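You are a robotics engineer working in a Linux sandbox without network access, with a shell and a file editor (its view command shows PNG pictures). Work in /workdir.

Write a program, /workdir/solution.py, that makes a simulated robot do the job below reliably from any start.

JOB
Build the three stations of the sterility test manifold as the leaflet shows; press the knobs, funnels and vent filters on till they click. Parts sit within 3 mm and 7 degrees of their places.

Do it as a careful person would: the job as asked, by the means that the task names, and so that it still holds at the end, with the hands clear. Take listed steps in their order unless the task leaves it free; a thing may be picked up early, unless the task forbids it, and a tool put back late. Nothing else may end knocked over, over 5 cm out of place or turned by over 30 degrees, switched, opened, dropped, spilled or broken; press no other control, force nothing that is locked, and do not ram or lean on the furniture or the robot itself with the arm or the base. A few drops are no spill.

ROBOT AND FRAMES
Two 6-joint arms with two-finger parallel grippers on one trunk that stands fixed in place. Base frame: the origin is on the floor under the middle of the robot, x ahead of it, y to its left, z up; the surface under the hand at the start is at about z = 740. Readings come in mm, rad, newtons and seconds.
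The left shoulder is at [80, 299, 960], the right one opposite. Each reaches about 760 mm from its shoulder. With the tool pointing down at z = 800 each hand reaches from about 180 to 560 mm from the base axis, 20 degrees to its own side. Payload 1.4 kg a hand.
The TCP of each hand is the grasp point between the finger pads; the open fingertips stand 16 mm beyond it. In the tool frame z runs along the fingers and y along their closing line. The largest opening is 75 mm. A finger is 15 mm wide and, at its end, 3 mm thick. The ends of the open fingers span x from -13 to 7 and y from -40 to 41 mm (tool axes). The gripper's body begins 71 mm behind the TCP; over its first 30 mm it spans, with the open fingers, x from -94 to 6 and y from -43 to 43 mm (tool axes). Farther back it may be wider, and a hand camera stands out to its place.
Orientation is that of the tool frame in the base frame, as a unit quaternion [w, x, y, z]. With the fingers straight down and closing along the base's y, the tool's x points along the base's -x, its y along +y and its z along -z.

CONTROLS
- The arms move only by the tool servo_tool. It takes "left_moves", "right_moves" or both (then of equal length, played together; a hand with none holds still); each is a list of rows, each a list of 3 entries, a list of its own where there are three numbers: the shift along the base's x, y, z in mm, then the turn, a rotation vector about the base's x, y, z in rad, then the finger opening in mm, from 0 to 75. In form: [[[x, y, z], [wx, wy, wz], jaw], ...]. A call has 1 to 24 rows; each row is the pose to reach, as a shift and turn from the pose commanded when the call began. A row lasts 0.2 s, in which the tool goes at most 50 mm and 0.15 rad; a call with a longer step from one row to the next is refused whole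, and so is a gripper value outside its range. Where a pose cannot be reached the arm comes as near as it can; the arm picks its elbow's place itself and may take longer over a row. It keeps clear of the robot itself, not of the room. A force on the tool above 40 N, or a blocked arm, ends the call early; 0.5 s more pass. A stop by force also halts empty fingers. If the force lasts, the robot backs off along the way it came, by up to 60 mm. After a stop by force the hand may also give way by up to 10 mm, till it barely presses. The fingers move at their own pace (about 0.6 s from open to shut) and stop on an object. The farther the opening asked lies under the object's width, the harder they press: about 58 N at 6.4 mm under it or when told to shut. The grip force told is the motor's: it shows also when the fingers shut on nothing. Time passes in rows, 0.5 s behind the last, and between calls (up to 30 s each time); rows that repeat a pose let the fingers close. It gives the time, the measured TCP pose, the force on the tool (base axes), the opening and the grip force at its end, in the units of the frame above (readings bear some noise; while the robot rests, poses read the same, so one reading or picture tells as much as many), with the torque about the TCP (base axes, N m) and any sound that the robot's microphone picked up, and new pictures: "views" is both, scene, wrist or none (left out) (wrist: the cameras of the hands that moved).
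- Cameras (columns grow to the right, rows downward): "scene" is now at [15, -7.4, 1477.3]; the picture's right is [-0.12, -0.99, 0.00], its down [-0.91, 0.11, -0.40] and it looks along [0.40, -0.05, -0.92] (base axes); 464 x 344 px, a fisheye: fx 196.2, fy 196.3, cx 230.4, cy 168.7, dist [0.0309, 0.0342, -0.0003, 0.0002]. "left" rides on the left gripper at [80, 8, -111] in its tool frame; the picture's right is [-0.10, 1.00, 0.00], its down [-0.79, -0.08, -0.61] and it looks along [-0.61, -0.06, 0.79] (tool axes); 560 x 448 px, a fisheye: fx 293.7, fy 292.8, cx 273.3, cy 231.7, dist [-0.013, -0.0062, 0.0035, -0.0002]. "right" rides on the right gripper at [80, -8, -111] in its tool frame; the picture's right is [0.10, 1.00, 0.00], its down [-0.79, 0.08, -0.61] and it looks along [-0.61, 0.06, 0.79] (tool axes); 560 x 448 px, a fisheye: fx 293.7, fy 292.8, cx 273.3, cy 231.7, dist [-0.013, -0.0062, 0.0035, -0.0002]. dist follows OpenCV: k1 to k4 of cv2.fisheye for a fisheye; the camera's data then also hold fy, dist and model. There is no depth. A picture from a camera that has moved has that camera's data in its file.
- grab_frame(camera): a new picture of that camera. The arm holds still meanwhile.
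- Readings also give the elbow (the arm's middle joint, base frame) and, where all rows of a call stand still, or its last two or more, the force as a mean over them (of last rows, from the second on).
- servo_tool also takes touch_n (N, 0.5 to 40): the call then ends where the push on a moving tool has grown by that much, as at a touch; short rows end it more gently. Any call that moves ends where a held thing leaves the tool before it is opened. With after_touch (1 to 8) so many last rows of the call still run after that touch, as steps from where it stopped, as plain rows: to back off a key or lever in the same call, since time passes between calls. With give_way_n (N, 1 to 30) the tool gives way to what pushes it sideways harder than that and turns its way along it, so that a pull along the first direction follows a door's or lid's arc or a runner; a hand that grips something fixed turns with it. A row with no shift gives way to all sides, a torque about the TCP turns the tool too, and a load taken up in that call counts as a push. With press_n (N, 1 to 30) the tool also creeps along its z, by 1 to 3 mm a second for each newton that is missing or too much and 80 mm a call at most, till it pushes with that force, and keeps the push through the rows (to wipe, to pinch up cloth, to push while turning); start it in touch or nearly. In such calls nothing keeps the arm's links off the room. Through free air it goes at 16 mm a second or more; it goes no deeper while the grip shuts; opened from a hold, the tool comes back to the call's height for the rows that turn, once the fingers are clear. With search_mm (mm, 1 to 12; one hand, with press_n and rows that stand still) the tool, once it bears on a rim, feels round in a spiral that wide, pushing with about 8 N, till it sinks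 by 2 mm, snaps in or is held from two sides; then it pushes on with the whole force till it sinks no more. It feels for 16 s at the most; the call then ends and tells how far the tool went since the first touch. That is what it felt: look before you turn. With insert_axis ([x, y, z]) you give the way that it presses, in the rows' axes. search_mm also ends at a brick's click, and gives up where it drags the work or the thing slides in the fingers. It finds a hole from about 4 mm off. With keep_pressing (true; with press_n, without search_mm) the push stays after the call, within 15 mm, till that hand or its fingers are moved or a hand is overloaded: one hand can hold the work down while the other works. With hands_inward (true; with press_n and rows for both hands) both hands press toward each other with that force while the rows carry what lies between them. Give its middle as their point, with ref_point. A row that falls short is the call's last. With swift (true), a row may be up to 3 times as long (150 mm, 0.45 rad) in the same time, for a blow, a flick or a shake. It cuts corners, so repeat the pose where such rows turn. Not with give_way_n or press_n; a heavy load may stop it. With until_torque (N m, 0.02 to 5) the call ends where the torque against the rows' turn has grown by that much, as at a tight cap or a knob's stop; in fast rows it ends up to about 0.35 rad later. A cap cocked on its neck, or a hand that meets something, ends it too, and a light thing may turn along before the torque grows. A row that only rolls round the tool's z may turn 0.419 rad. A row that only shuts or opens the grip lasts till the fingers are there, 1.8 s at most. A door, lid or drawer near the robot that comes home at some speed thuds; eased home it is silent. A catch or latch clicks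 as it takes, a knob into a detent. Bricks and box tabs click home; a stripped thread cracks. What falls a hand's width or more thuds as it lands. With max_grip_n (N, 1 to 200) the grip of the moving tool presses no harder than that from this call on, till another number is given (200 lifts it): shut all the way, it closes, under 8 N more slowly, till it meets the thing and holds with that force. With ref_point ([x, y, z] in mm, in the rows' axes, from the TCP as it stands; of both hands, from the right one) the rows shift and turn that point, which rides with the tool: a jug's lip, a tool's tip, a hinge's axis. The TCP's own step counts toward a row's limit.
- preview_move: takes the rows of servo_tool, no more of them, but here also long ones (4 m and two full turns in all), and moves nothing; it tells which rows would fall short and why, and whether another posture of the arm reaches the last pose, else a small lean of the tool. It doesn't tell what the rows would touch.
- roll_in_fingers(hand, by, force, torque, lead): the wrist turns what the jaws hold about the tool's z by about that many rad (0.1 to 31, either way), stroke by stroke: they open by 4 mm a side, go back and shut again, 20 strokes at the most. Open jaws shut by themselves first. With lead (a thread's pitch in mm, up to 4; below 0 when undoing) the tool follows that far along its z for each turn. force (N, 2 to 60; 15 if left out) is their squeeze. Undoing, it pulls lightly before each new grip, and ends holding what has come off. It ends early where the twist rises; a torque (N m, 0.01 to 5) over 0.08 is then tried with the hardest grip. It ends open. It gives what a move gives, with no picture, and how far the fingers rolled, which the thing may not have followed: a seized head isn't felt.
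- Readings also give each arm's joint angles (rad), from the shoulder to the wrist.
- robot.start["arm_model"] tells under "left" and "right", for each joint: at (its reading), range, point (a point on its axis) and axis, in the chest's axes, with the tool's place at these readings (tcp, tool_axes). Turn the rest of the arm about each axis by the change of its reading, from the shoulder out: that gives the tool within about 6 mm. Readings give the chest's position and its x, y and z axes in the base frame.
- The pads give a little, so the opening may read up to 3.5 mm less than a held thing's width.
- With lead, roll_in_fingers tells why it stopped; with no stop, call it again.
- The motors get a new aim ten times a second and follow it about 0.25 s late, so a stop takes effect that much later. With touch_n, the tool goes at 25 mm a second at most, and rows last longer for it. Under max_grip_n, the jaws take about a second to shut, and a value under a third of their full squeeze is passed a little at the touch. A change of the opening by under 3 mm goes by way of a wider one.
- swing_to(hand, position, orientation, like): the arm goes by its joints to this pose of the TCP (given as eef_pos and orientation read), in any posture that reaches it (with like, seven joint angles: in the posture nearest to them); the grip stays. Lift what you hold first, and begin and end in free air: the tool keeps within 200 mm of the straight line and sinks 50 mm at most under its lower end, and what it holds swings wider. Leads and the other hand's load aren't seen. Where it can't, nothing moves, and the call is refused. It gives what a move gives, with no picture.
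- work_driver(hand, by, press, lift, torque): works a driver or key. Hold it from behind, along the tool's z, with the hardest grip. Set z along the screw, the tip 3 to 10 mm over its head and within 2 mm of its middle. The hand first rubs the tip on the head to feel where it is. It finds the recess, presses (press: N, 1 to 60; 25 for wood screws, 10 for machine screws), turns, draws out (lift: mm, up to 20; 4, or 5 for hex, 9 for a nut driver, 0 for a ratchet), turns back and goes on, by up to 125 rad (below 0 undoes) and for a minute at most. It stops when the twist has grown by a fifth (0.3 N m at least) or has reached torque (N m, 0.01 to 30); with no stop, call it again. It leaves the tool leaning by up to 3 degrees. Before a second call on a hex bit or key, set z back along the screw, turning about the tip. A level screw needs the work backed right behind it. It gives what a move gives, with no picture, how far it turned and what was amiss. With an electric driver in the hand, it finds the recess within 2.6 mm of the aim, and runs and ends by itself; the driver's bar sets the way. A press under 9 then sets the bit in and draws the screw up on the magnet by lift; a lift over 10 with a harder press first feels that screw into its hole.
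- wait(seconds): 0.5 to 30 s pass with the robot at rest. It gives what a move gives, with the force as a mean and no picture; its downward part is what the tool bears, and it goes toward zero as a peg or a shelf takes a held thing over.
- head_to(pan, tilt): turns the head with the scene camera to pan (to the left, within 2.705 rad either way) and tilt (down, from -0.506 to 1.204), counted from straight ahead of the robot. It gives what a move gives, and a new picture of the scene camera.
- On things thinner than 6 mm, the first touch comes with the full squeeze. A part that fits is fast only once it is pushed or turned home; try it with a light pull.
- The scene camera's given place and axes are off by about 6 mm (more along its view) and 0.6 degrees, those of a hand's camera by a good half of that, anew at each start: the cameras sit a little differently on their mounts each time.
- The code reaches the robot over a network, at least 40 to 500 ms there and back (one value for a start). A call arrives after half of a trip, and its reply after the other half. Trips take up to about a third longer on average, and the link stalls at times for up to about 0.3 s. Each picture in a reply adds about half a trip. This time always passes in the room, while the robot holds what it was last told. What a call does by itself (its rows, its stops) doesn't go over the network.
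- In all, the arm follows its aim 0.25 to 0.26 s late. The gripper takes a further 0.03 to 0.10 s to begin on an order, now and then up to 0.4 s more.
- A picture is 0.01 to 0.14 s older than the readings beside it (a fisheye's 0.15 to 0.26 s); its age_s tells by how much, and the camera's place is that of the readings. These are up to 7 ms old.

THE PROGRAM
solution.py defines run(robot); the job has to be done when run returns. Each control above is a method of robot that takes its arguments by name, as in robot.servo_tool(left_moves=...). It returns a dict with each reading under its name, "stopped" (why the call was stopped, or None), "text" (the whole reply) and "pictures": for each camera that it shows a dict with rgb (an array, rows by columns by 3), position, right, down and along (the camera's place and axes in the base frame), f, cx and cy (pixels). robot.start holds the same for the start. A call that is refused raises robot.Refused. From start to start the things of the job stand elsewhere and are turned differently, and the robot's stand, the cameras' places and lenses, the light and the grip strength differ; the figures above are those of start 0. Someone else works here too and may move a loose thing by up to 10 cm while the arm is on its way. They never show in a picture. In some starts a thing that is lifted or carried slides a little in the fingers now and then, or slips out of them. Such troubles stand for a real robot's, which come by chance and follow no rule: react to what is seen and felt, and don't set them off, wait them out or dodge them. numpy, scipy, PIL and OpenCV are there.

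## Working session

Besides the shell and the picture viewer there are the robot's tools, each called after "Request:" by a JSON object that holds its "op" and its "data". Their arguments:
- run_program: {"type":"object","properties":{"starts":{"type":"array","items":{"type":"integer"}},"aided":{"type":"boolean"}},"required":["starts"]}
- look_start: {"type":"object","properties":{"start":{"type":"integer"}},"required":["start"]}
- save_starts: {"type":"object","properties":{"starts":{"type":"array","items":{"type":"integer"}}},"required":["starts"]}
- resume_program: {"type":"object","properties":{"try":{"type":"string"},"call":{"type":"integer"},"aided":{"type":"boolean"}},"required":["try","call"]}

Start 0 reads:
t: 0.0
left_eef_pos: [324.6, 289.8, 967.9]
left_orientation: [0.0, -0.001, 1.0, 0.0]
left_ft_force: [-0.6, 0.6, -0.2]
left_torque: [0.01, 0.01, 0.03]
left_grip_width: 75.0
left_finger_force: 0.0
left_joint angles: [0.033, 0.141, 0.0, 1.721, 1.279, 1.571, 0.033]
left_elbow: [117.1, 298.0, 1220.9]
right_eef_pos: [298.3, -399.7, 991.5]
right_orientation: [-0.003, 0.001, 1.0, -0.006]
right_ft_force: [-0.4, -0.5, -0.4]
right_torque: [0.01, 0.03, 0.02]
right_grip_width: 75.0
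right_finger_force: 0.1
right_joint angles: [-0.332, 0.105, 0.0, 1.67, 1.368, 1.585, -0.332]
right_elbow: [105.1, -316.0, 1223.0]
chest position: [0.1, -0.0, 960.1]
chest axes: [[1.0, 0.0, 0.0], [0.0, 1.0, 0.0], [0.0, 0.0, 1.0]]
head pan, tilt: [-0.12, 1.157]
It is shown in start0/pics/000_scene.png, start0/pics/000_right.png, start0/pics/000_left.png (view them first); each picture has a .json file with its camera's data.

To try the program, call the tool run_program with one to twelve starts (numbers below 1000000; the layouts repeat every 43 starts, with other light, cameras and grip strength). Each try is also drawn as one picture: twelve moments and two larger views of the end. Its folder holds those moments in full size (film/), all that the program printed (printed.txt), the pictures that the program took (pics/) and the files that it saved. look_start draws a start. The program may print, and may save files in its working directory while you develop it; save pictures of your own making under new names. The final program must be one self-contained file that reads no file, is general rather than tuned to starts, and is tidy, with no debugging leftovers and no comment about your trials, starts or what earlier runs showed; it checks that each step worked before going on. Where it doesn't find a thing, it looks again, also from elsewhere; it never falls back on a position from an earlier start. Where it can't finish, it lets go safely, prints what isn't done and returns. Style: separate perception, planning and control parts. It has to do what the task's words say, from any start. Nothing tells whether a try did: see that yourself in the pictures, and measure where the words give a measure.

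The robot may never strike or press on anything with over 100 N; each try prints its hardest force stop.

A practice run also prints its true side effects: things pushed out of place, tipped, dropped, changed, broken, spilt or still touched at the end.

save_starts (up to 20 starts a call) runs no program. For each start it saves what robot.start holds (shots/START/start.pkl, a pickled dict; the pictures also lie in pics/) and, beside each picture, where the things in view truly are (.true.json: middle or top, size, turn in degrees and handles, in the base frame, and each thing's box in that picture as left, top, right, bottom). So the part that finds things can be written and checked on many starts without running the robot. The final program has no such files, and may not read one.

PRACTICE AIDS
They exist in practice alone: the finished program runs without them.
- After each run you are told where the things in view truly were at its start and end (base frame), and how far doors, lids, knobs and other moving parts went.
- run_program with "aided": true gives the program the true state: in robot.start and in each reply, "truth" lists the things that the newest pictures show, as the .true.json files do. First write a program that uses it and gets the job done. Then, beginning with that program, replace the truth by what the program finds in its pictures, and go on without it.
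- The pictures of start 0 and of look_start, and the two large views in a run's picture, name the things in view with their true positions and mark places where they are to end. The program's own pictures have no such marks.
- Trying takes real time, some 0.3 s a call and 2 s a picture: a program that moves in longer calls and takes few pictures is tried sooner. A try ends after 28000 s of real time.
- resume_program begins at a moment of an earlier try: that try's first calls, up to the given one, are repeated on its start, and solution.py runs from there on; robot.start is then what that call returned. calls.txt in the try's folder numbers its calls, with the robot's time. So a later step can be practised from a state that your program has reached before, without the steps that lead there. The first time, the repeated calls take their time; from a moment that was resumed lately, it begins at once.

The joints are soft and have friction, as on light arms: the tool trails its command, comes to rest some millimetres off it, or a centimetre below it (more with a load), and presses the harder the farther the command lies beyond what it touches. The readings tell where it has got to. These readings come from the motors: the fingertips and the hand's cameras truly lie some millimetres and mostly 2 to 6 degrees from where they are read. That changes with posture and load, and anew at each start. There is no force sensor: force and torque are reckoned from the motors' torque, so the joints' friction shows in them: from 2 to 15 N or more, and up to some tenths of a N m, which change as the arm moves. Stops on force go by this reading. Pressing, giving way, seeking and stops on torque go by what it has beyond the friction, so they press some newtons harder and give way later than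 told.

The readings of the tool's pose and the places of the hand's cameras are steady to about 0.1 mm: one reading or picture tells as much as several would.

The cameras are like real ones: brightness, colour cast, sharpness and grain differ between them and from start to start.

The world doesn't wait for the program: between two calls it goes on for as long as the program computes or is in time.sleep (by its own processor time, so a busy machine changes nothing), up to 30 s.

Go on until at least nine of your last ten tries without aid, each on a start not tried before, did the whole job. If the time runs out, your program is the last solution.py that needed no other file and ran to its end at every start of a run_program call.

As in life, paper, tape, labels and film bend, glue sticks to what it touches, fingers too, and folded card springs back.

```bash
cd /workdir; ls -laR . | head -100; nproc; free -g; python3 -V
```

```text
.:
total 16
drwxr-xr-x  4 agent agent 4096 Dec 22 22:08 .
drwxr-xr-x 22 root  root  4096 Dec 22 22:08 ..
drwxr-xr-x  2 agent agent 4096 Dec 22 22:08 pics
drwxr-xr-x  3 agent agent 4096 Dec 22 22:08 start0

./pics:
total 8
drwxr-xr-x 2 agent agent 4096 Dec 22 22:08 .
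drwxr-xr-x 4 agent agent 4096 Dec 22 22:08 ..

./start0:
total 12
drwxr-xr-x 3 agent agent 4096 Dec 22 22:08 .
drwxr-xr-x 4 agent agent 4096 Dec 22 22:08 ..
drwxr-xr-x 2 agent agent 4096 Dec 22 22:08 pics

./start0/pics:
total 876
drwxr-xr-x 2 agent agent   4096 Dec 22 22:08 .
drwxr-xr-x 3 agent agent   4096 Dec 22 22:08 ..
-rw-r--r-- 1 agent agent    273 Jan  1  1970 000_left.json
-rw-r--r-- 1 agent agent 321586 Jan  1  1970 000_left.png
-rw-r--r-- 1 agent agent    274 Jan  1  1970 000_right.json
-rw-r--r-- 1 agent agent 322956 Jan  1  1970 000_right.png
-rw-r--r-- 1 agent agent    267 Jan  1  1970 000_scene.json
-rw-r--r-- 1 agent agent 226912 Jan  1  1970 000_scene.png
2
               total        used        free      shared  buff/cache   available
Mem:               3           0           3           0           0           3
Swap:              0           0           0
Python 3.13.15
```

View /workdir/start0/pics/000_scene.png

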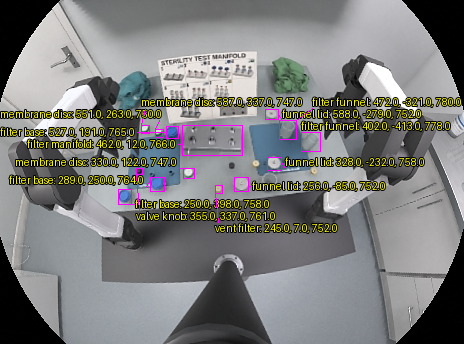

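View /workdir/start0/pics/000_right.png

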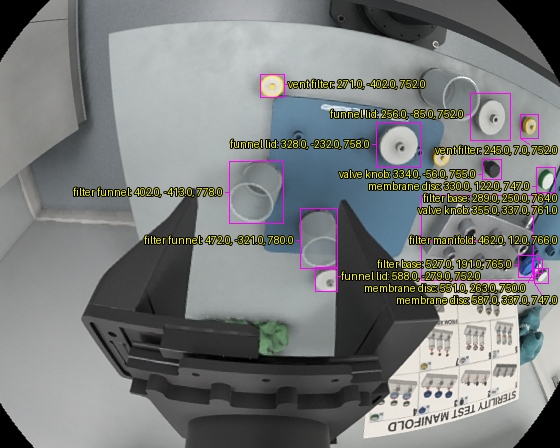

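View /workdir/start0/pics/000_left.png

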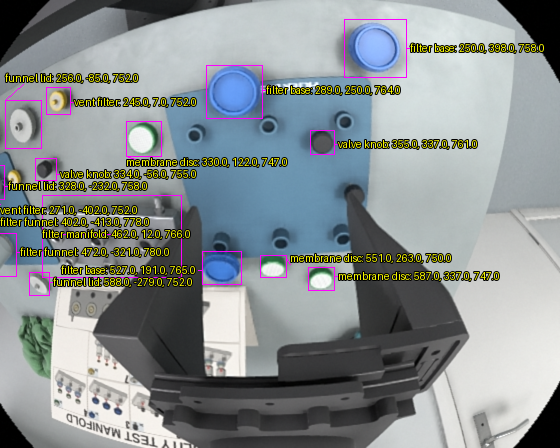

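Request:
{"op": "save_starts", "data": {"starts": [0,1,2,3,4,5,6,7,8,9,10,11,12,13,14,15,16,17,18,19]}}

```text
shots/0: start.pkl, pics/000_scene.true.json, pics/000_right.true.json, pics/000_left.true.json
shots/1: start.pkl, pics/000_scene.true.json, pics/000_right.true.json, pics/000_left.true.json
shots/2: start.pkl, pics/000_scene.true.json, pics/000_right.true.json, pics/000_left.true.json
shots/3: start.pkl, pics/000_scene.true.json, pics/000_right.true.json, pics/000_left.true.json
shots/4: start.pkl, pics/000_scene.true.json, pics/000_right.true.json, pics/000_left.true.json
shots/5: start.pkl, pics/000_scene.true.json, pics/000_right.true.json, pics/000_left.true.json
shots/6: start.pkl, pics/000_scene.true.json, pics/000_right.true.json, pics/000_left.true.json
shots/7: start.pkl, pics/000_scene.true.json, pics/000_right.true.json, pics/000_left.true.json
shots/8: start.pkl, pics/000_scene.true.json, pics/000_right.true.json, pics/000_left.true.json
shots/9: start.pkl, pics/000_scene.true.json, pics/000_right.true.json, pics/000_left.true.json
shots/10: start.pkl, pics/000_scene.true.json, pics/000_right.true.json, pics/000_left.true.json
shots/11: start.pkl, pics/000_scene.true.json, pics/000_right.true.json, pics/000_left.true.json
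shots/12: start.pkl, pics/000_scene.true.json, pics/000_right.true.json, pics/000_left.true.json
shots/13: start.pkl, pics/000_scene.true.json, pics/000_right.true.json, pics/000_left.true.json
shots/14: start.pkl, pics/000_scene.true.json, pics/000_right.true.json, pics/000_left.true.json
shots/15: start.pkl, pics/000_scene.true.json, pics/000_right.true.json, pics/000_left.true.json
shots/16: start.pkl, pics/000_scene.true.json, pics/000_right.true.json, pics/000_left.true.json
shots/17: start.pkl, pics/000_scene.true.json, pics/000_right.true.json, pics/000_left.true.json
shots/18: start.pkl, pics/000_scene.true.json, pics/000_right.true.json, pics/000_left.true.json
shots/19: start.pkl, pics/000_scene.true.json, pics/000_right.true.json, pics/000_left.true.json
```

Request:
{"op": "look_start", "data": {"start": 0}}

```text
t: 0.0
left_eef_pos: [324.6, 289.8, 967.9]
left_orientation: [0.0, -0.001, 1.0, 0.0]
left_ft_force: [-0.6, 0.6, -0.2]
left_torque: [0.01, 0.01, 0.03]
left_grip_width: 75.0
left_finger_force: 0.0
left_joint angles: [0.033, 0.141, 0.0, 1.721, 1.279, 1.571, 0.033]
left_elbow: [117.1, 298.0, 1220.9]
right_eef_pos: [298.3, -399.7, 991.5]
right_orientation: [-0.003, 0.001, 1.0, -0.006]
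right_ft_force: [-0.4, -0.5, -0.4]
right_torque: [0.01, 0.03, 0.02]
right_grip_width: 75.0
right_finger_force: 0.1
right_joint angles: [-0.332, 0.105, 0.0, 1.67, 1.368, 1.585, -0.332]
right_elbow: [105.1, -316.0, 1223.0]
chest position: [0.1, -0.0, 960.1]
chest axes: [[1.0, 0.0, 0.0], [0.0, 1.0, 0.0], [0.0, 0.0, 1.0]]
head pan, tilt: [-0.12, 1.157]
pictures: runs/002_start0/pics/000_scene.png, runs/002_start0/pics/000_right.png, runs/002_start0/pics/000_left.png
```

```bash
cd /workdir; ls -R shots/0 runs; cat shots/0/pics/000_scene.true.json | head -c 6000; echo; cat shots/0/pics/000_scene.json; python3 -c "
import pickle
d=pickle.load(open('shots/0/start.pkl','rb'))
for k,v in d.items():
    if k=='pictures':
        for c,p in v.items():
            print(c,{a:(b if a!='rgb' else b.shape) for a,b in p.items()})
    else: print(k,repr(v))
"; pip list 2>/dev/null; which gcc g++ cc
```

```text
runs:
002_start0

runs/002_start0:
pics

runs/002_start0/pics:
000_left.json
000_left.png
000_right.json
000_right.png
000_scene.json
000_scene.png

shots/0:
pics
start.pkl

shots/0/pics:
000_left.json
000_left.png
000_left.true.json
000_right.json
000_right.png
000_right.true.json
000_scene.json
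000_scene.png
000_scene.true.json
{"time_s": 0.0, "things": [{"name": "filter manifold", "centre": [462.0, 12.0, 766.0], "size": [250.0, 134.0, 52.0], "yaw": 81.0, "tilt": 0, "foot_top_z": [740.0, 792.0], "box": [182, 125, 242, 155]}, {"name": "filter base", "centre": [289.0, 250.0, 764.0], "size": [55.0, 55.0, 37.0], "yaw": 24.0, "tilt": 0, "foot_top_z": [746.0, 783.0], "box": [150, 177, 164, 191]}, {"name": "membrane disc", "centre": [330.0, 122.0, 747.0], "size": [39.0, 39.0, 14.0], "yaw": -177.0, "tilt": 0, "foot_top_z": [740.0, 754.0], "box": [183, 168, 194, 178]}, {"name": "funnel lid", "centre": [256.0, -85.0, 752.0], "size": [55.0, 55.0, 25.0], "yaw": 94.0, "tilt": 0, "foot_top_z": [740.0, 765.0], "box": [234, 177, 248, 191]}, {"name": "filter base", "centre": [250.0, 398.0, 758.0], "size": [55.0, 55.0, 37.0], "yaw": -163.0, "tilt": 0, "foot_top_z": [740.0, 777.0], "box": [118, 189, 131, 204]}, {"name": "membrane disc", "centre": [551.0, 263.0, 750.0], "size": [39.0, 39.0, 14.0], "yaw": -40.0, "tilt": 10, "foot_top_z": [738.0, 762.0], "box": [155, 129, 163, 137]}, {"name": "funnel lid", "centre": [588.0, -279.0, 752.0], "size": [55.0, 55.0, 25.0], "yaw": 76.0, "tilt": 0, "foot_top_z": [740.0, 765.0], "box": [265, 109, 278, 119]}, {"name": "filter base", "centre": [527.0, 191.0, 765.0], "size": [55.0, 55.0, 37.0], "yaw": -84.0, "tilt": 2, "foot_top_z": [745.0, 784.0], "box": [166, 126, 178, 138]}, {"name": "membrane disc", "centre": [587.0, 337.0, 747.0], "size": [39.0, 39.0, 14.0], "yaw": 16.0, "tilt": 0, "foot_top_z": [740.0, 754.0], "box": [141, 125, 149, 133]}, {"name": "funnel lid", "centre": [328.0, -232.0, 758.0], "size": [55.0, 55.0, 25.0], "yaw": -134.0, "tilt": 0, "foot_top_z": [746.0, 771.0], "box": [267, 157, 281, 170]}, {"name": "valve knob", "centre":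 [355.0, 337.0, 761.0], "size": [24.0, 24.0, 31.0], "yaw": -54.0, "tilt": 0, "foot_top_z": [746.0, 777.0], "box": [136, 168, 142, 174]}, {"name": "filter funnel", "centre": [402.0, -413.0, 778.0], "size": [55.0, 54.0, 68.0], "yaw": 78.0, "tilt": 10, "foot_top_z": [739.0, 817.0], "box": [301, 132, 320, 151]}, {"name": "vent filter", "centre": [271.0, -402.0, 752.0], "size": [28.0, 28.0, 24.0], "yaw": -69.0, "tilt": 0, "foot_top_z": [740.0, 764.0]}, {"name": "valve knob", "centre": [334.0, -56.0, 755.0], "size": [24.0, 24.0, 31.0], "yaw": -35.0, "tilt": 0, "foot_top_z": [740.0, 771.0]}, {"name": "filter funnel", "centre": [472.0, -321.0, 780.0], "size": [55.0, 54.0, 68.0], "yaw": 95.0, "tilt": 0, "foot_top_z": [746.0, 814.0], "box": [279, 120, 296, 139]}, {"name": "vent filter", "centre": [245.0, 7.0, 752.0], "size": [28.0, 28.0, 24.0], "yaw": -57.0, "tilt": 0, "foot_top_z": [740.0, 764.0], "box": [215, 185, 222, 193]}]}
{"position": [15.0, -7.4, 1477.3], "right": [-0.1207, -0.9927, 0.0], "down": [-0.909, 0.1105, -0.402], "along": [0.399, -0.0485, -0.9157], "f": 196.2, "cx": 230.4, "cy": 168.7, "fy": 196.3, "dist": [0.0309, 0.0342, -0.0003, 0.0002], "model": "fisheye", "age_s": 0.21}stopped None
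text 't: 0.0\nleft_eef_pos: [324.6, 289.8, 967.9]\nleft_orientation: [0.0, -0.001, 1.0, 0.0]\nleft_ft_force: [-0.6, 0.6, -0.2]\nleft_torque: [0.01, 0.01, 0.03]\nleft_grip_width: 75.0\nleft_finger_force: 0.0\nleft_joint angles: [0.033, 0.141, 0.0, 1.721, 1.279, 1.571, 0.033]\nleft_elbow: [117.1, 298.0, 1220.9]\nright_eef_pos: [298.3, -399.7, 991.5]\nright_orientation: [-0.003, 0.001, 1.0, -0.006]\nright_ft_force: [-0.4, -0.5, -0.4]\nright_torque: [0.01, 0.03, 0.02]\nright_grip_width: 75.0\nright_finger_force: 0.1\nright_joint angles: [-0.332, 0.105, 0.0, 1.67, 1.368, 1.585, -0.332]\nright_elbow: [105.1, -316.0, 1223.0]\nchest position: [0.1, -0.0, 960.1]\nchest axes: [[1.0, 0.0, 0.0], [0.0, 1.0, 0.0], [0.0, 0.0, 1.0]]\nhead pan, tilt: [-0.12, 1.157]'
t 0.0
left_eef_pos [324.6, 289.8, 967.9]
left_orientation [0.0, -0.001, 1.0, 0.0]
left_ft_force [-0.6, 0.6, -0.2]
left_torque [0.01, 0.01, 0.03]
left_grip_width 75.0
left_finger_force 0.0
left_joint angles [0.033, 0.141, 0.0, 1.721, 1.279, 1.571, 0.033]
left_elbow [117.1, 298.0, 1220.9]
right_eef_pos [298.3, -399.7, 991.5]
right_orientation [-0.003, 0.001, 1.0, -0.006]
right_ft_force [-0.4, -0.5, -0.4]
right_torque [0.01, 0.03, 0.02]
right_grip_width 75.0
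right_finger_force 0.1
right_joint angles [-0.332, 0.105, 0.0, 1.67, 1.368, 1.585, -0.332]
right_elbow [105.1, -316.0, 1223.0]
chest position [0.1, -0.0, 960.1]
chest axes [[1.0, 0.0, 0.0], [0.0, 1.0, 0.0], [0.0, 0.0, 1.0]]
head pan, tilt [-0.12, 1.157]
scene {'position': array([  15. ,   -7.4, 1477.3]), 'right': array([-0.1207, -0.9927,  0.    ]), 'down': array([-0.909 ,  0.1105, -0.402 ]), 'along': array([ 0.399 , -0.0485, -0.9157]), 'f': 196.2, 'cx': 230.4, 'cy': 168.7, 'fy': 196.3, 'dist': array([ 0.0309,  0.0342, -0.0003,  0.0002]), 'model': 'fisheye', 'age_s': 0.21, 'rgb': (344, 464, 3)}
right {'position': array([ 218.2, -406.3, 1103.2]), 'right': array([-0.096 ,  0.9953, -0.0112]), 'down': array([0.7903, 0.0831, 0.6071]), 'along': array([ 0.6051,  0.0494, -0.7946]), 'f': 293.7, 'cx': 273.3, 'cy': 231.7, 'fy': 292.8, 'dist': array([-0.013 , -0.0062,  0.0035, -0.0002]), 'model': 'fisheye', 'age_s': 0.176, 'rgb': (448, 560, 3)}
left {'position': array([ 244.7,  297.8, 1079.1]), 'right': array([9.680e-02, 9.954e-01, 1.000e-04]), 'down': array([ 0.787 , -0.0766,  0.6122]), 'along': array([ 0.6093, -0.0592, -0.7908]), 'f': 293.7, 'cx': 273.3, 'cy': 231.7, 'fy': 292.8, 'dist': array([-0.013 , -0.0062,  0.0035, -0.0002]), 'model': 'fisheye', 'age_s': 0.255, 'rgb': (448, 560, 3)}
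arm_model {'left': {'at': [0.03229, 0.1412, 0.0, 1.72142, 1.27985, 1.57027, 0.03351], 'range': [[-2.58309, 3.01942], [-1.53589, 2.05949], [0.0, 0.0], [0.03491, 3.05433], [-1.53589, 1.53589], [0.03491, 3.10669], [-2.05949, 2.05949]], 'point': [[60.0, 300.0, -40.9], [80.0, 299.3, 0.0], [80.0, 299.3, 0.0], [117.1, 298.1, 261.4], [368.9, 290.0, 248.3], [408.3, 288.7, 174.3], [368.8, 290.0, 139.0]], 'axis': [[0.0, 0.0, -1.0], [0.0323, 0.9995, 0.0], [0.0, 0.0, 0.0], [0.0323, 0.9995, 0.0], [0.0323, 0.9995, 0.0], [0.9995, -0.0323, -0.0009], [0.0009, 0.0004, 1.0]], 'slides': [False, False, False, False, False, False, False], 'tcp': [324.7, 289.9, 8.1], 'tool_axes': [[-1.0, -0.0012, 0.0009], [-0.0012, 1.0, -0.0004], [-0.0009, -0.0004, -1.0]]}, 'right': {'at': [-0.33231, 0.10472, 0.0, 1.6708, 1.36747, 1.58458, -0.33091], 'range': [[-2.58309, 3.01942], [-1.53589, 2.05949], [0.0, 0.0], [0.03491, 3.05433], [-1.53589, 1.53589], [0.03491, 3.10669], [-2.05949, 2.05949]], 'point': [[60.0, -300.0, -40.9], [78.9, -306.5, 0.0], [78.9, -306.5, 0.0], [105.0, -315.5, 262.6], [343.3, -397.7, 271.5], [380.5, -410.6, 197.4], [343.0, -398.2, 162.2]], 'axis': [[0.0, 0.0, 1.0], [0.3262, 0.9453, 0.0], [0.0, 0.0, 0.0], [0.3262, 0.9453, 0.0], [0.3262, 0.9453, 0.0], [-0.9453, 0.3262, 0.0015], [-0.0059, -0.0126, -0.9999]], 'slides': [False, False, False, False, False, False, False], 'tcp': [298.2, -399.8, 31.5], 'tool_axes': [[-1.0, 0.0015, 0.0059], [0.0014, 0.9999, -0.0126], [-0.0059, -0.0126, -0.9999]]}}which: no gcc in (/usr/local/sbin:/usr/local/bin:/usr/sbin:/usr/bin:/sbin:/bin)
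which: no g++ in (/usr/local/sbin:/usr/local/bin:/usr/sbin:/usr/bin:/sbin:/bin)
which: no cc in (/usr/local/sbin:/usr/local/bin:/usr/sbin:/usr/bin:/sbin:/bin)
```

Request:
{"op": "save_starts", "data": {"starts": [20,21,22,23,24,25,26,27,28,29]}}

```text
shots/20: start.pkl, pics/000_scene.true.json, pics/000_right.true.json, pics/000_left.true.json
shots/21: start.pkl, pics/000_scene.true.json, pics/000_right.true.json, pics/000_left.true.json
shots/22: start.pkl, pics/000_scene.true.json, pics/000_right.true.json, pics/000_left.true.json
shots/23: start.pkl, pics/000_scene.true.json, pics/000_right.true.json, pics/000_left.true.json
shots/24: start.pkl, pics/000_scene.true.json, pics/000_right.true.json, pics/000_left.true.json
shots/25: start.pkl, pics/000_scene.true.json, pics/000_right.true.json, pics/000_left.true.json
shots/26: start.pkl, pics/000_scene.true.json, pics/000_right.true.json, pics/000_left.true.json
shots/27: start.pkl, pics/000_scene.true.json, pics/000_right.true.json, pics/000_left.true.json
shots/28: start.pkl, pics/000_scene.true.json, pics/000_right.true.json, pics/000_left.true.json
shots/29: start.pkl, pics/000_scene.true.json, pics/000_right.true.json, pics/000_left.true.json
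```

```bash
cd /workdir; python3 -c "
import numpy, scipy, cv2, PIL
print(numpy.__version__, scipy.__version__, cv2.__version__, PIL.__version__)
import importlib.metadata as m
print([d.name+' '+d.version for d in m.distributions()])
"; lscpu | head -30
mkdir -p v dev
cat > dev/view.py <<'E'
import cv2, numpy as np, sys
def up(im,s): return cv2.resize(im,None,fx=s,fy=s,interpolation=cv2.INTER_CUBIC)
def grid(ims,n):
    h=max(i.shape[0] for i in ims); w=max(i.shape[1] for i in ims)
    rows=(len(ims)+n-1)//n
    out=np.zeros((rows*h,n*w,3),np.uint8)
    for k,i in enumerate(ims):
        out[(k//n)*h:(k//n)*h+i.shape[0],(k%n)*w:(k%n)*w+i.shape[1]]=i
    return out
E
cd dev; python3 -c "
from view import *
ims=[up(cv2.imread(f'../shots/{i}/pics/000_scene.png')[30:230,90:370],2.5) for i in range(6)]
cv2.imwrite('../v/a.png',grid(ims,2))
cv2.imwrite('../v/b.png',up(cv2.imread('../shots/0/pics/000_right.png'),2.5))
cv2.imwrite('../v/c.png',up(cv2.imread('../shots/0/pics/000_left.png'),2.5))
"
```

```text
2.3.5 1.16.1 4.12.0 12.3.0
['opencv-python-headless 4.12.0.88', 'PyOpenGL 3.1.10', 'scipy 1.16.1', 'pillow 12.3.0', 'fsspec 2024.12.0', 'numpy 2.3.5', 'absl-py 2.2.2', 'glfw 2.10.0', 'mujoco 3.10.0', 'etils 1.12.0', 'typing_extensions 4.15.0', 'importlib_resources 6.4.4', 'zipp 3.21.0']bash: lscpu: command not found
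```

View /workdir/v/a.png

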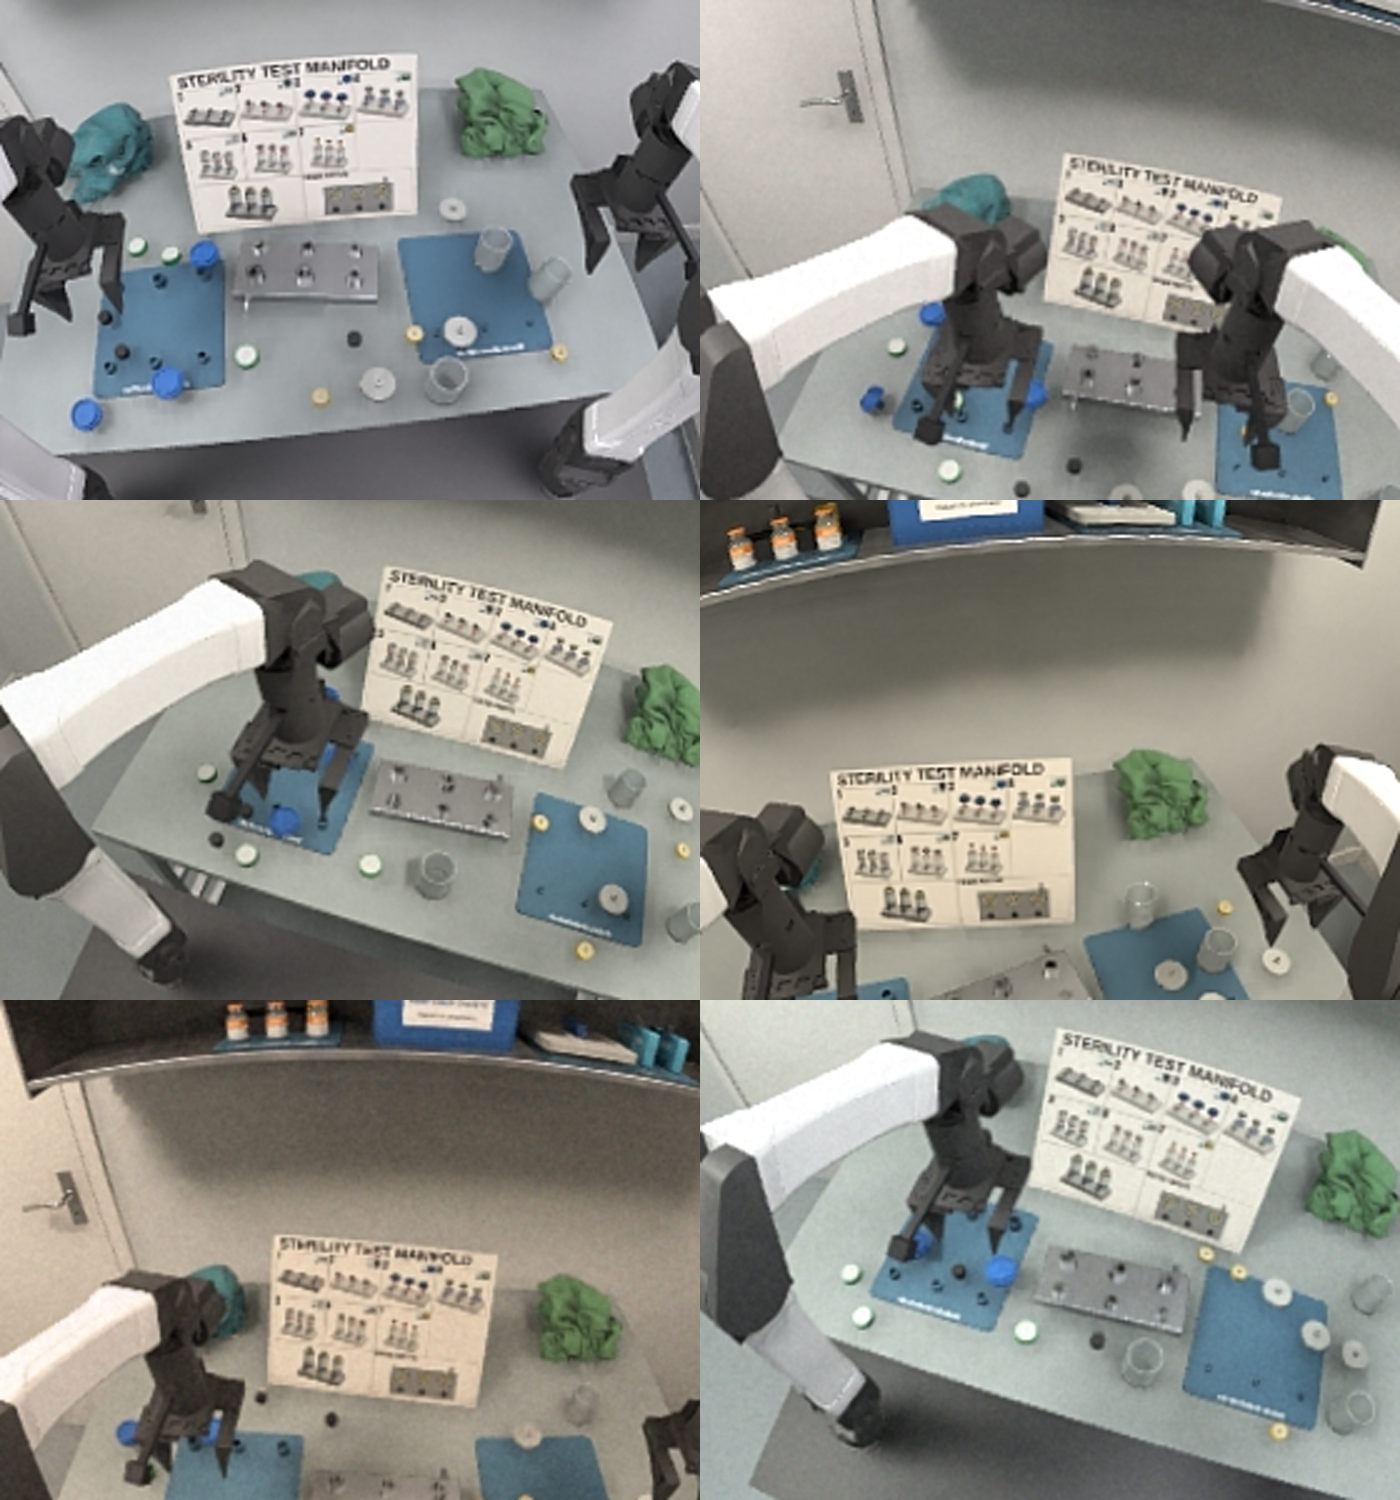

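View /workdir/v/b.png

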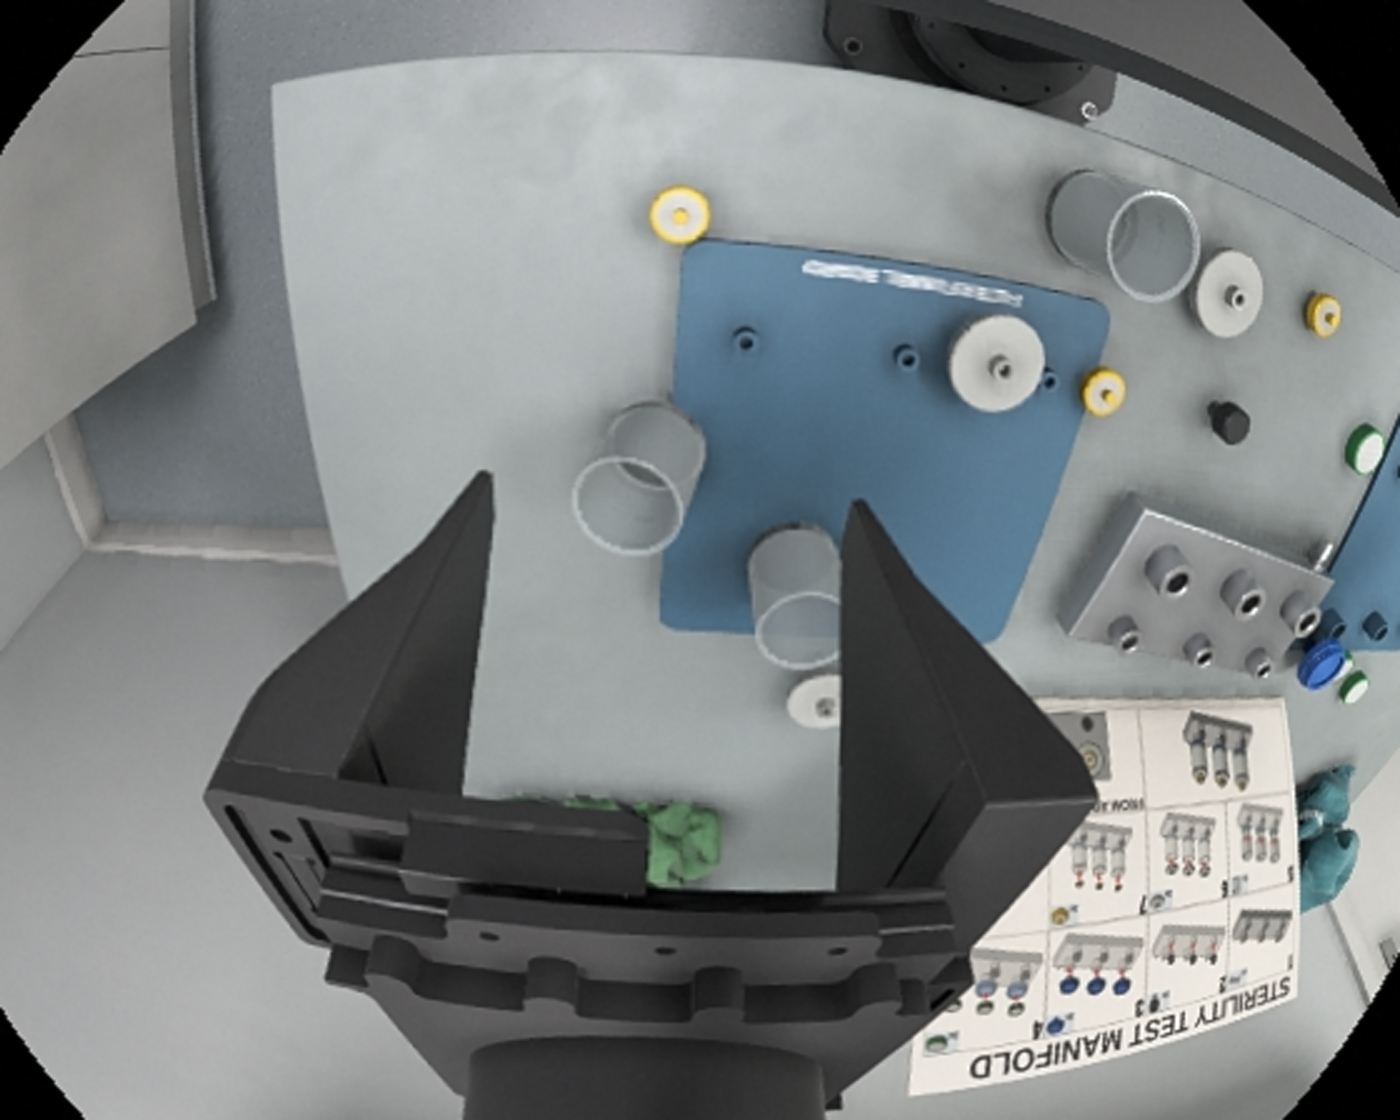

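View /workdir/v/c.png

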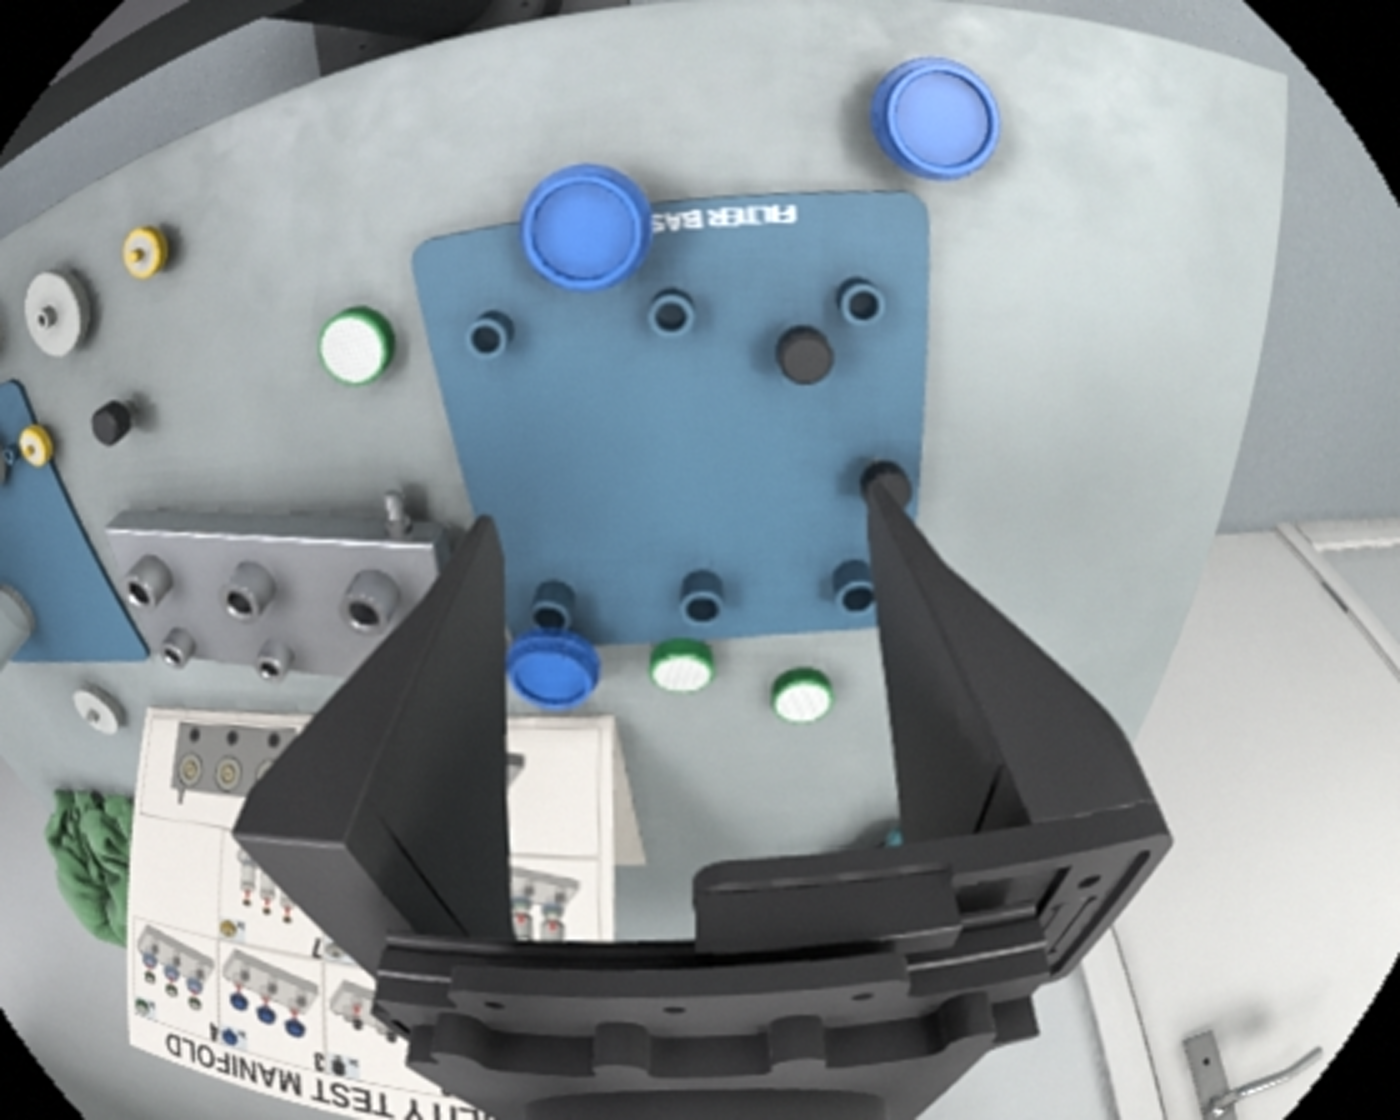

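```bash
cd /workdir/dev; cat > lay.py <<'E'
import json, pickle, numpy as np, cv2
from view import *
def truth(s):
    out=[]
    for c in ('scene','left','right'):
        for t in json.load(open(f'/workdir/shots/{s}/pics/000_{c}.true.json'))['things']:
            if not any(t['name']==o['name'] and t['centre']==o['centre'] for o in out): out.append(t)
    return out
if __name__=='__main__':
    col={'filter manifold':(128,128,128),'filter base':(255,0,0),'membrane disc':(0,160,0),'funnel lid':(200,0,200),'valve knob':(0,0,0),'filter funnel':(200,200,0),'vent filter':(0,180,255)}
    im=np.full((800,1400,3),255,np.uint8)
    P=lambda x,y:(int(700-y),int(780-x))
    for g in range(-700,701,100): cv2.line(im,P(0,g),P(800,g),(220,220,220)); cv2.putText(im,str(g),P(5,g),0,.4,(0,0,0))
    for g in range(0,801,100): cv2.line(im,P(g,-700),P(g,700),(220,220,220)); cv2.putText(im,str(g),P(g,690),0,.4,(0,0,0))
    for s in range(30):
        T=truth(s)
        d=pickle.load(open(f'/workdir/shots/{s}/start.pkl','rb'))
        m=[t for t in T if t['name']=='filter manifold']
        print(s,len(T),[(t['centre'],t['yaw'],t['size']) for t in m],d['head pan, tilt'],[(t['name'],t['tilt']) for t in T if t['tilt']>2],d['left_eef_pos'],d['right_eef_pos'])
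        for t in T:
            if t['name'] not in col: print(t); continue
            cv2.circle(im,P(*t['centre'][:2]),5,col[t['name']],-1)
    print({(t['name'],tuple(t['size'])) for s in range(30) for t in truth(s)})
    print({k for s in range(30) for t in truth(s) for k in t})
    cv2.imwrite('../v/a.png',im)
E
python3 lay.py
```

```text
0 16 [([462.0, 12.0, 766.0], 81.0, [250.0, 134.0, 52.0])] [-0.12, 1.157] [('membrane disc', 10), ('filter funnel', 10)] [324.6, 289.8, 967.9] [298.3, -399.7, 991.5]
1 16 [([507.0, -50.0, 766.0], 90.0, [250.0, 134.0, 52.0])] [0.194, 0.929] [('filter base', 45)] [295.2, 154.9, 968.3] [306.2, -132.8, 992.5]
2 16 [([510.0, 9.0, 766.0], -84.0, [250.0, 134.0, 52.0])] [0.321, 1.124] [] [276.4, 185.2, 1013.4] [287.6, -425.3, 964.8]
3 16 [([397.0, -51.0, 766.0], -81.0, [250.0, 134.0, 52.0])] [-0.276, 0.801] [('filter funnel', 10)] [288.3, 167.7, 1009.9] [278.4, -441.1, 964.8]
4 16 [([401.0, -41.0, 766.0], -94.0, [250.0, 134.0, 52.0])] [0.033, 0.796] [('valve knob', 90), ('filter funnel', 8), ('vent filter', 36)] [329.8, 218.0, 966.8] [274.5, -441.5, 963.8]
5 16 [([431.0, 42.0, 766.0], -86.0, [250.0, 134.0, 52.0])] [0.319, 1.201] [] [313.7, 234.9, 967.3] [289.2, -420.6, 964.7]
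6 16 [([417.0, -56.0, 766.0], -82.0, [250.0, 134.0, 52.0])] [-0.508, 1.201] [('membrane disc', 11), ('membrane disc', 15), ('filter base', 45)] [263.4, 66.6, 968.6] [332.5, -215.2, 1016.8]
7 16 [([459.0, -87.0, 766.0], 36.0, [250.0, 134.0, 52.0])] [-0.298, 0.628] [('funnel lid', 16), ('filter base', 3), ('membrane disc', 15), ('filter funnel', 6), ('filter funnel', 8)] [315.1, 115.2, 967.9] [264.6, -464.0, 966.9]
8 16 [([305.0, 10.0, 766.0], 18.0, [250.0, 134.0, 52.0])] [-0.293, 1.143] [('vent filter', 36)] [330.0, 220.6, 968.0] [289.2, -420.1, 966.8]
9 16 [([437.0, 11.0, 766.0], -85.0, [250.0, 134.0, 52.0])] [-0.04, 1.201] [('filter funnel', 9)] [327.7, 272.2, 967.1] [300.9, -400.3, 965.6]
10 16 [([474.0, -44.0, 766.0], -94.0, [250.0, 134.0, 52.0])] [0.251, 1.129] [('membrane disc', 17), ('filter funnel', 11)] [299.1, 143.3, 967.8] [256.7, -470.4, 964.9]
11 16 [([492.0, -4.0, 766.0], 119.0, [250.0, 134.0, 52.0])] [-0.171, 1.201] [('funnel lid', 14), ('membrane disc', 13)] [361.4, 223.1, 967.9] [279.7, -439.5, 966.6]
12 16 [([480.0, 0.0, 766.0], -90.0, [250.0, 134.0, 52.0])] [0.099, 0.829] [('funnel lid', 9), ('valve knob', 180)] [302.9, 253.8, 967.1] [302.6, -385.8, 986.8]
13 16 [([408.0, 48.0, 766.0], -106.0, [250.0, 134.0, 52.0])] [0.353, 1.201] [('membrane disc', 14), ('filter funnel', 10), ('filter funnel', 12)] [294.8, 264.1, 1028.3] [301.2, -389.4, 963.2]
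14 16 [([474.0, -11.0, 766.0], 169.0, [250.0, 134.0, 52.0])] [-0.223, 0.958] [('filter funnel', 9)] [290.5, 267.4, 968.8] [306.9, -377.4, 966.0]
15 16 [([260.0, -41.0, 766.0], -101.0, [250.0, 134.0, 52.0])] [-0.258, 1.079] [('filter base', 45)] [304.3, 135.8, 968.6] [277.3, -439.6, 967.3]
16 16 [([406.0, -50.0, 766.0], -13.0, [250.0, 134.0, 52.0])] [-0.354, 1.089] [('funnel lid', 9), ('filter base', 45), ('funnel lid', 10), ('valve knob', 90), ('vent filter', 36)] [277.1, 188.5, 1022.7] [278.0, -438.5, 965.9]
17 16 [([547.0, 57.0, 766.0], -90.0, [250.0, 134.0, 52.0])] [0.278, 1.141] [] [216.8, 505.7, 1029.3] [270.3, -44.0, 996.8]
18 16 [([493.0, -56.0, 766.0], -94.0, [250.0, 134.0, 52.0])] [-0.255, 1.201] [('filter base', 45)] [262.6, 70.4, 966.6] [227.7, -497.0, 1019.5]
19 16 [([410.0, 36.0, 766.0], -90.0, [250.0, 134.0, 52.0])] [0.147, 1.201] [('funnel lid', 9)] [307.5, 130.4, 1012.8] [306.3, -129.9, 999.3]
20 16 [([479.0, -96.0, 766.0], -85.0, [250.0, 134.0, 52.0])] [0.037, 1.073] [('filter base', 3), ('vent filter', 36)] [307.8, 131.4, 967.6] [262.4, -465.0, 965.4]
21 16 [([481.0, 55.0, 766.0], -87.0, [250.0, 134.0, 52.0])] [0.403, 1.201] [('funnel lid', 3), ('filter funnel', 13)] [275.9, 318.6, 1015.2] [311.6, -365.4, 963.9]
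22 16 [([548.0, 12.0, 766.0], -88.0, [250.0, 134.0, 52.0])] [-0.11, 0.902] [('funnel lid', 9)] [320.9, 228.9, 1014.6] [295.7, -405.0, 963.3]
23 16 [([355.0, 115.0, 766.0], 160.0, [250.0, 134.0, 52.0])] [0.162, 1.201] [('filter funnel', 9)] [325.0, 405.3, 968.8] [313.1, -358.1, 967.2]
24 16 [([371.0, 43.0, 766.0], -91.0, [250.0, 134.0, 52.0])] [0.117, 1.194] [('filter base', 4), ('membrane disc', 11), ('filter funnel', 10)] [283.4, 276.0, 1005.9] [301.5, -391.9, 988.3]
25 16 [([432.0, 81.0, 766.0], 0.0, [250.0, 134.0, 52.0])] [-0.086, 0.998] [('filter funnel', 9)] [300.7, 256.7, 968.2] [304.6, -383.1, 964.5]
26 16 [([367.0, -88.0, 766.0], -99.0, [250.0, 134.0, 52.0])] [-0.117, 1.201] [] [319.4, 94.8, 968.9] [237.7, -493.7, 967.2]
27 16 [([477.0, 54.0, 766.0], 66.0, [250.0, 134.0, 52.0])] [0.358, 1.131] [('filter base', 4), ('membrane disc', 12)] [264.9, 292.0, 1028.3] [303.0, -388.2, 962.4]
28 16 [([365.0, -56.0, 766.0], -89.0, [250.0, 134.0, 52.0])] [-0.326, 1.121] [] [317.8, 233.6, 967.8] [301.3, -394.3, 963.8]
29 16 [([430.0, 100.0, 766.0], -90.0, [250.0, 134.0, 52.0])] [0.047, 1.201] [] [278.8, 423.9, 1023.9] [316.2, -346.8, 965.2]
{('filter base', (55.0, 55.0, 37.0)), ('filter manifold', (250.0, 134.0, 52.0)), ('valve knob', (24.0, 24.0, 31.0)), ('filter funnel', (55.0, 54.0, 68.0)), ('funnel lid', (55.0, 55.0, 25.0)), ('membrane disc', (39.0, 39.0, 14.0)), ('vent filter', (28.0, 28.0, 24.0))}
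{'foot_top_z', 'centre', 'box', 'tilt', 'name', 'size', 'yaw'}
```

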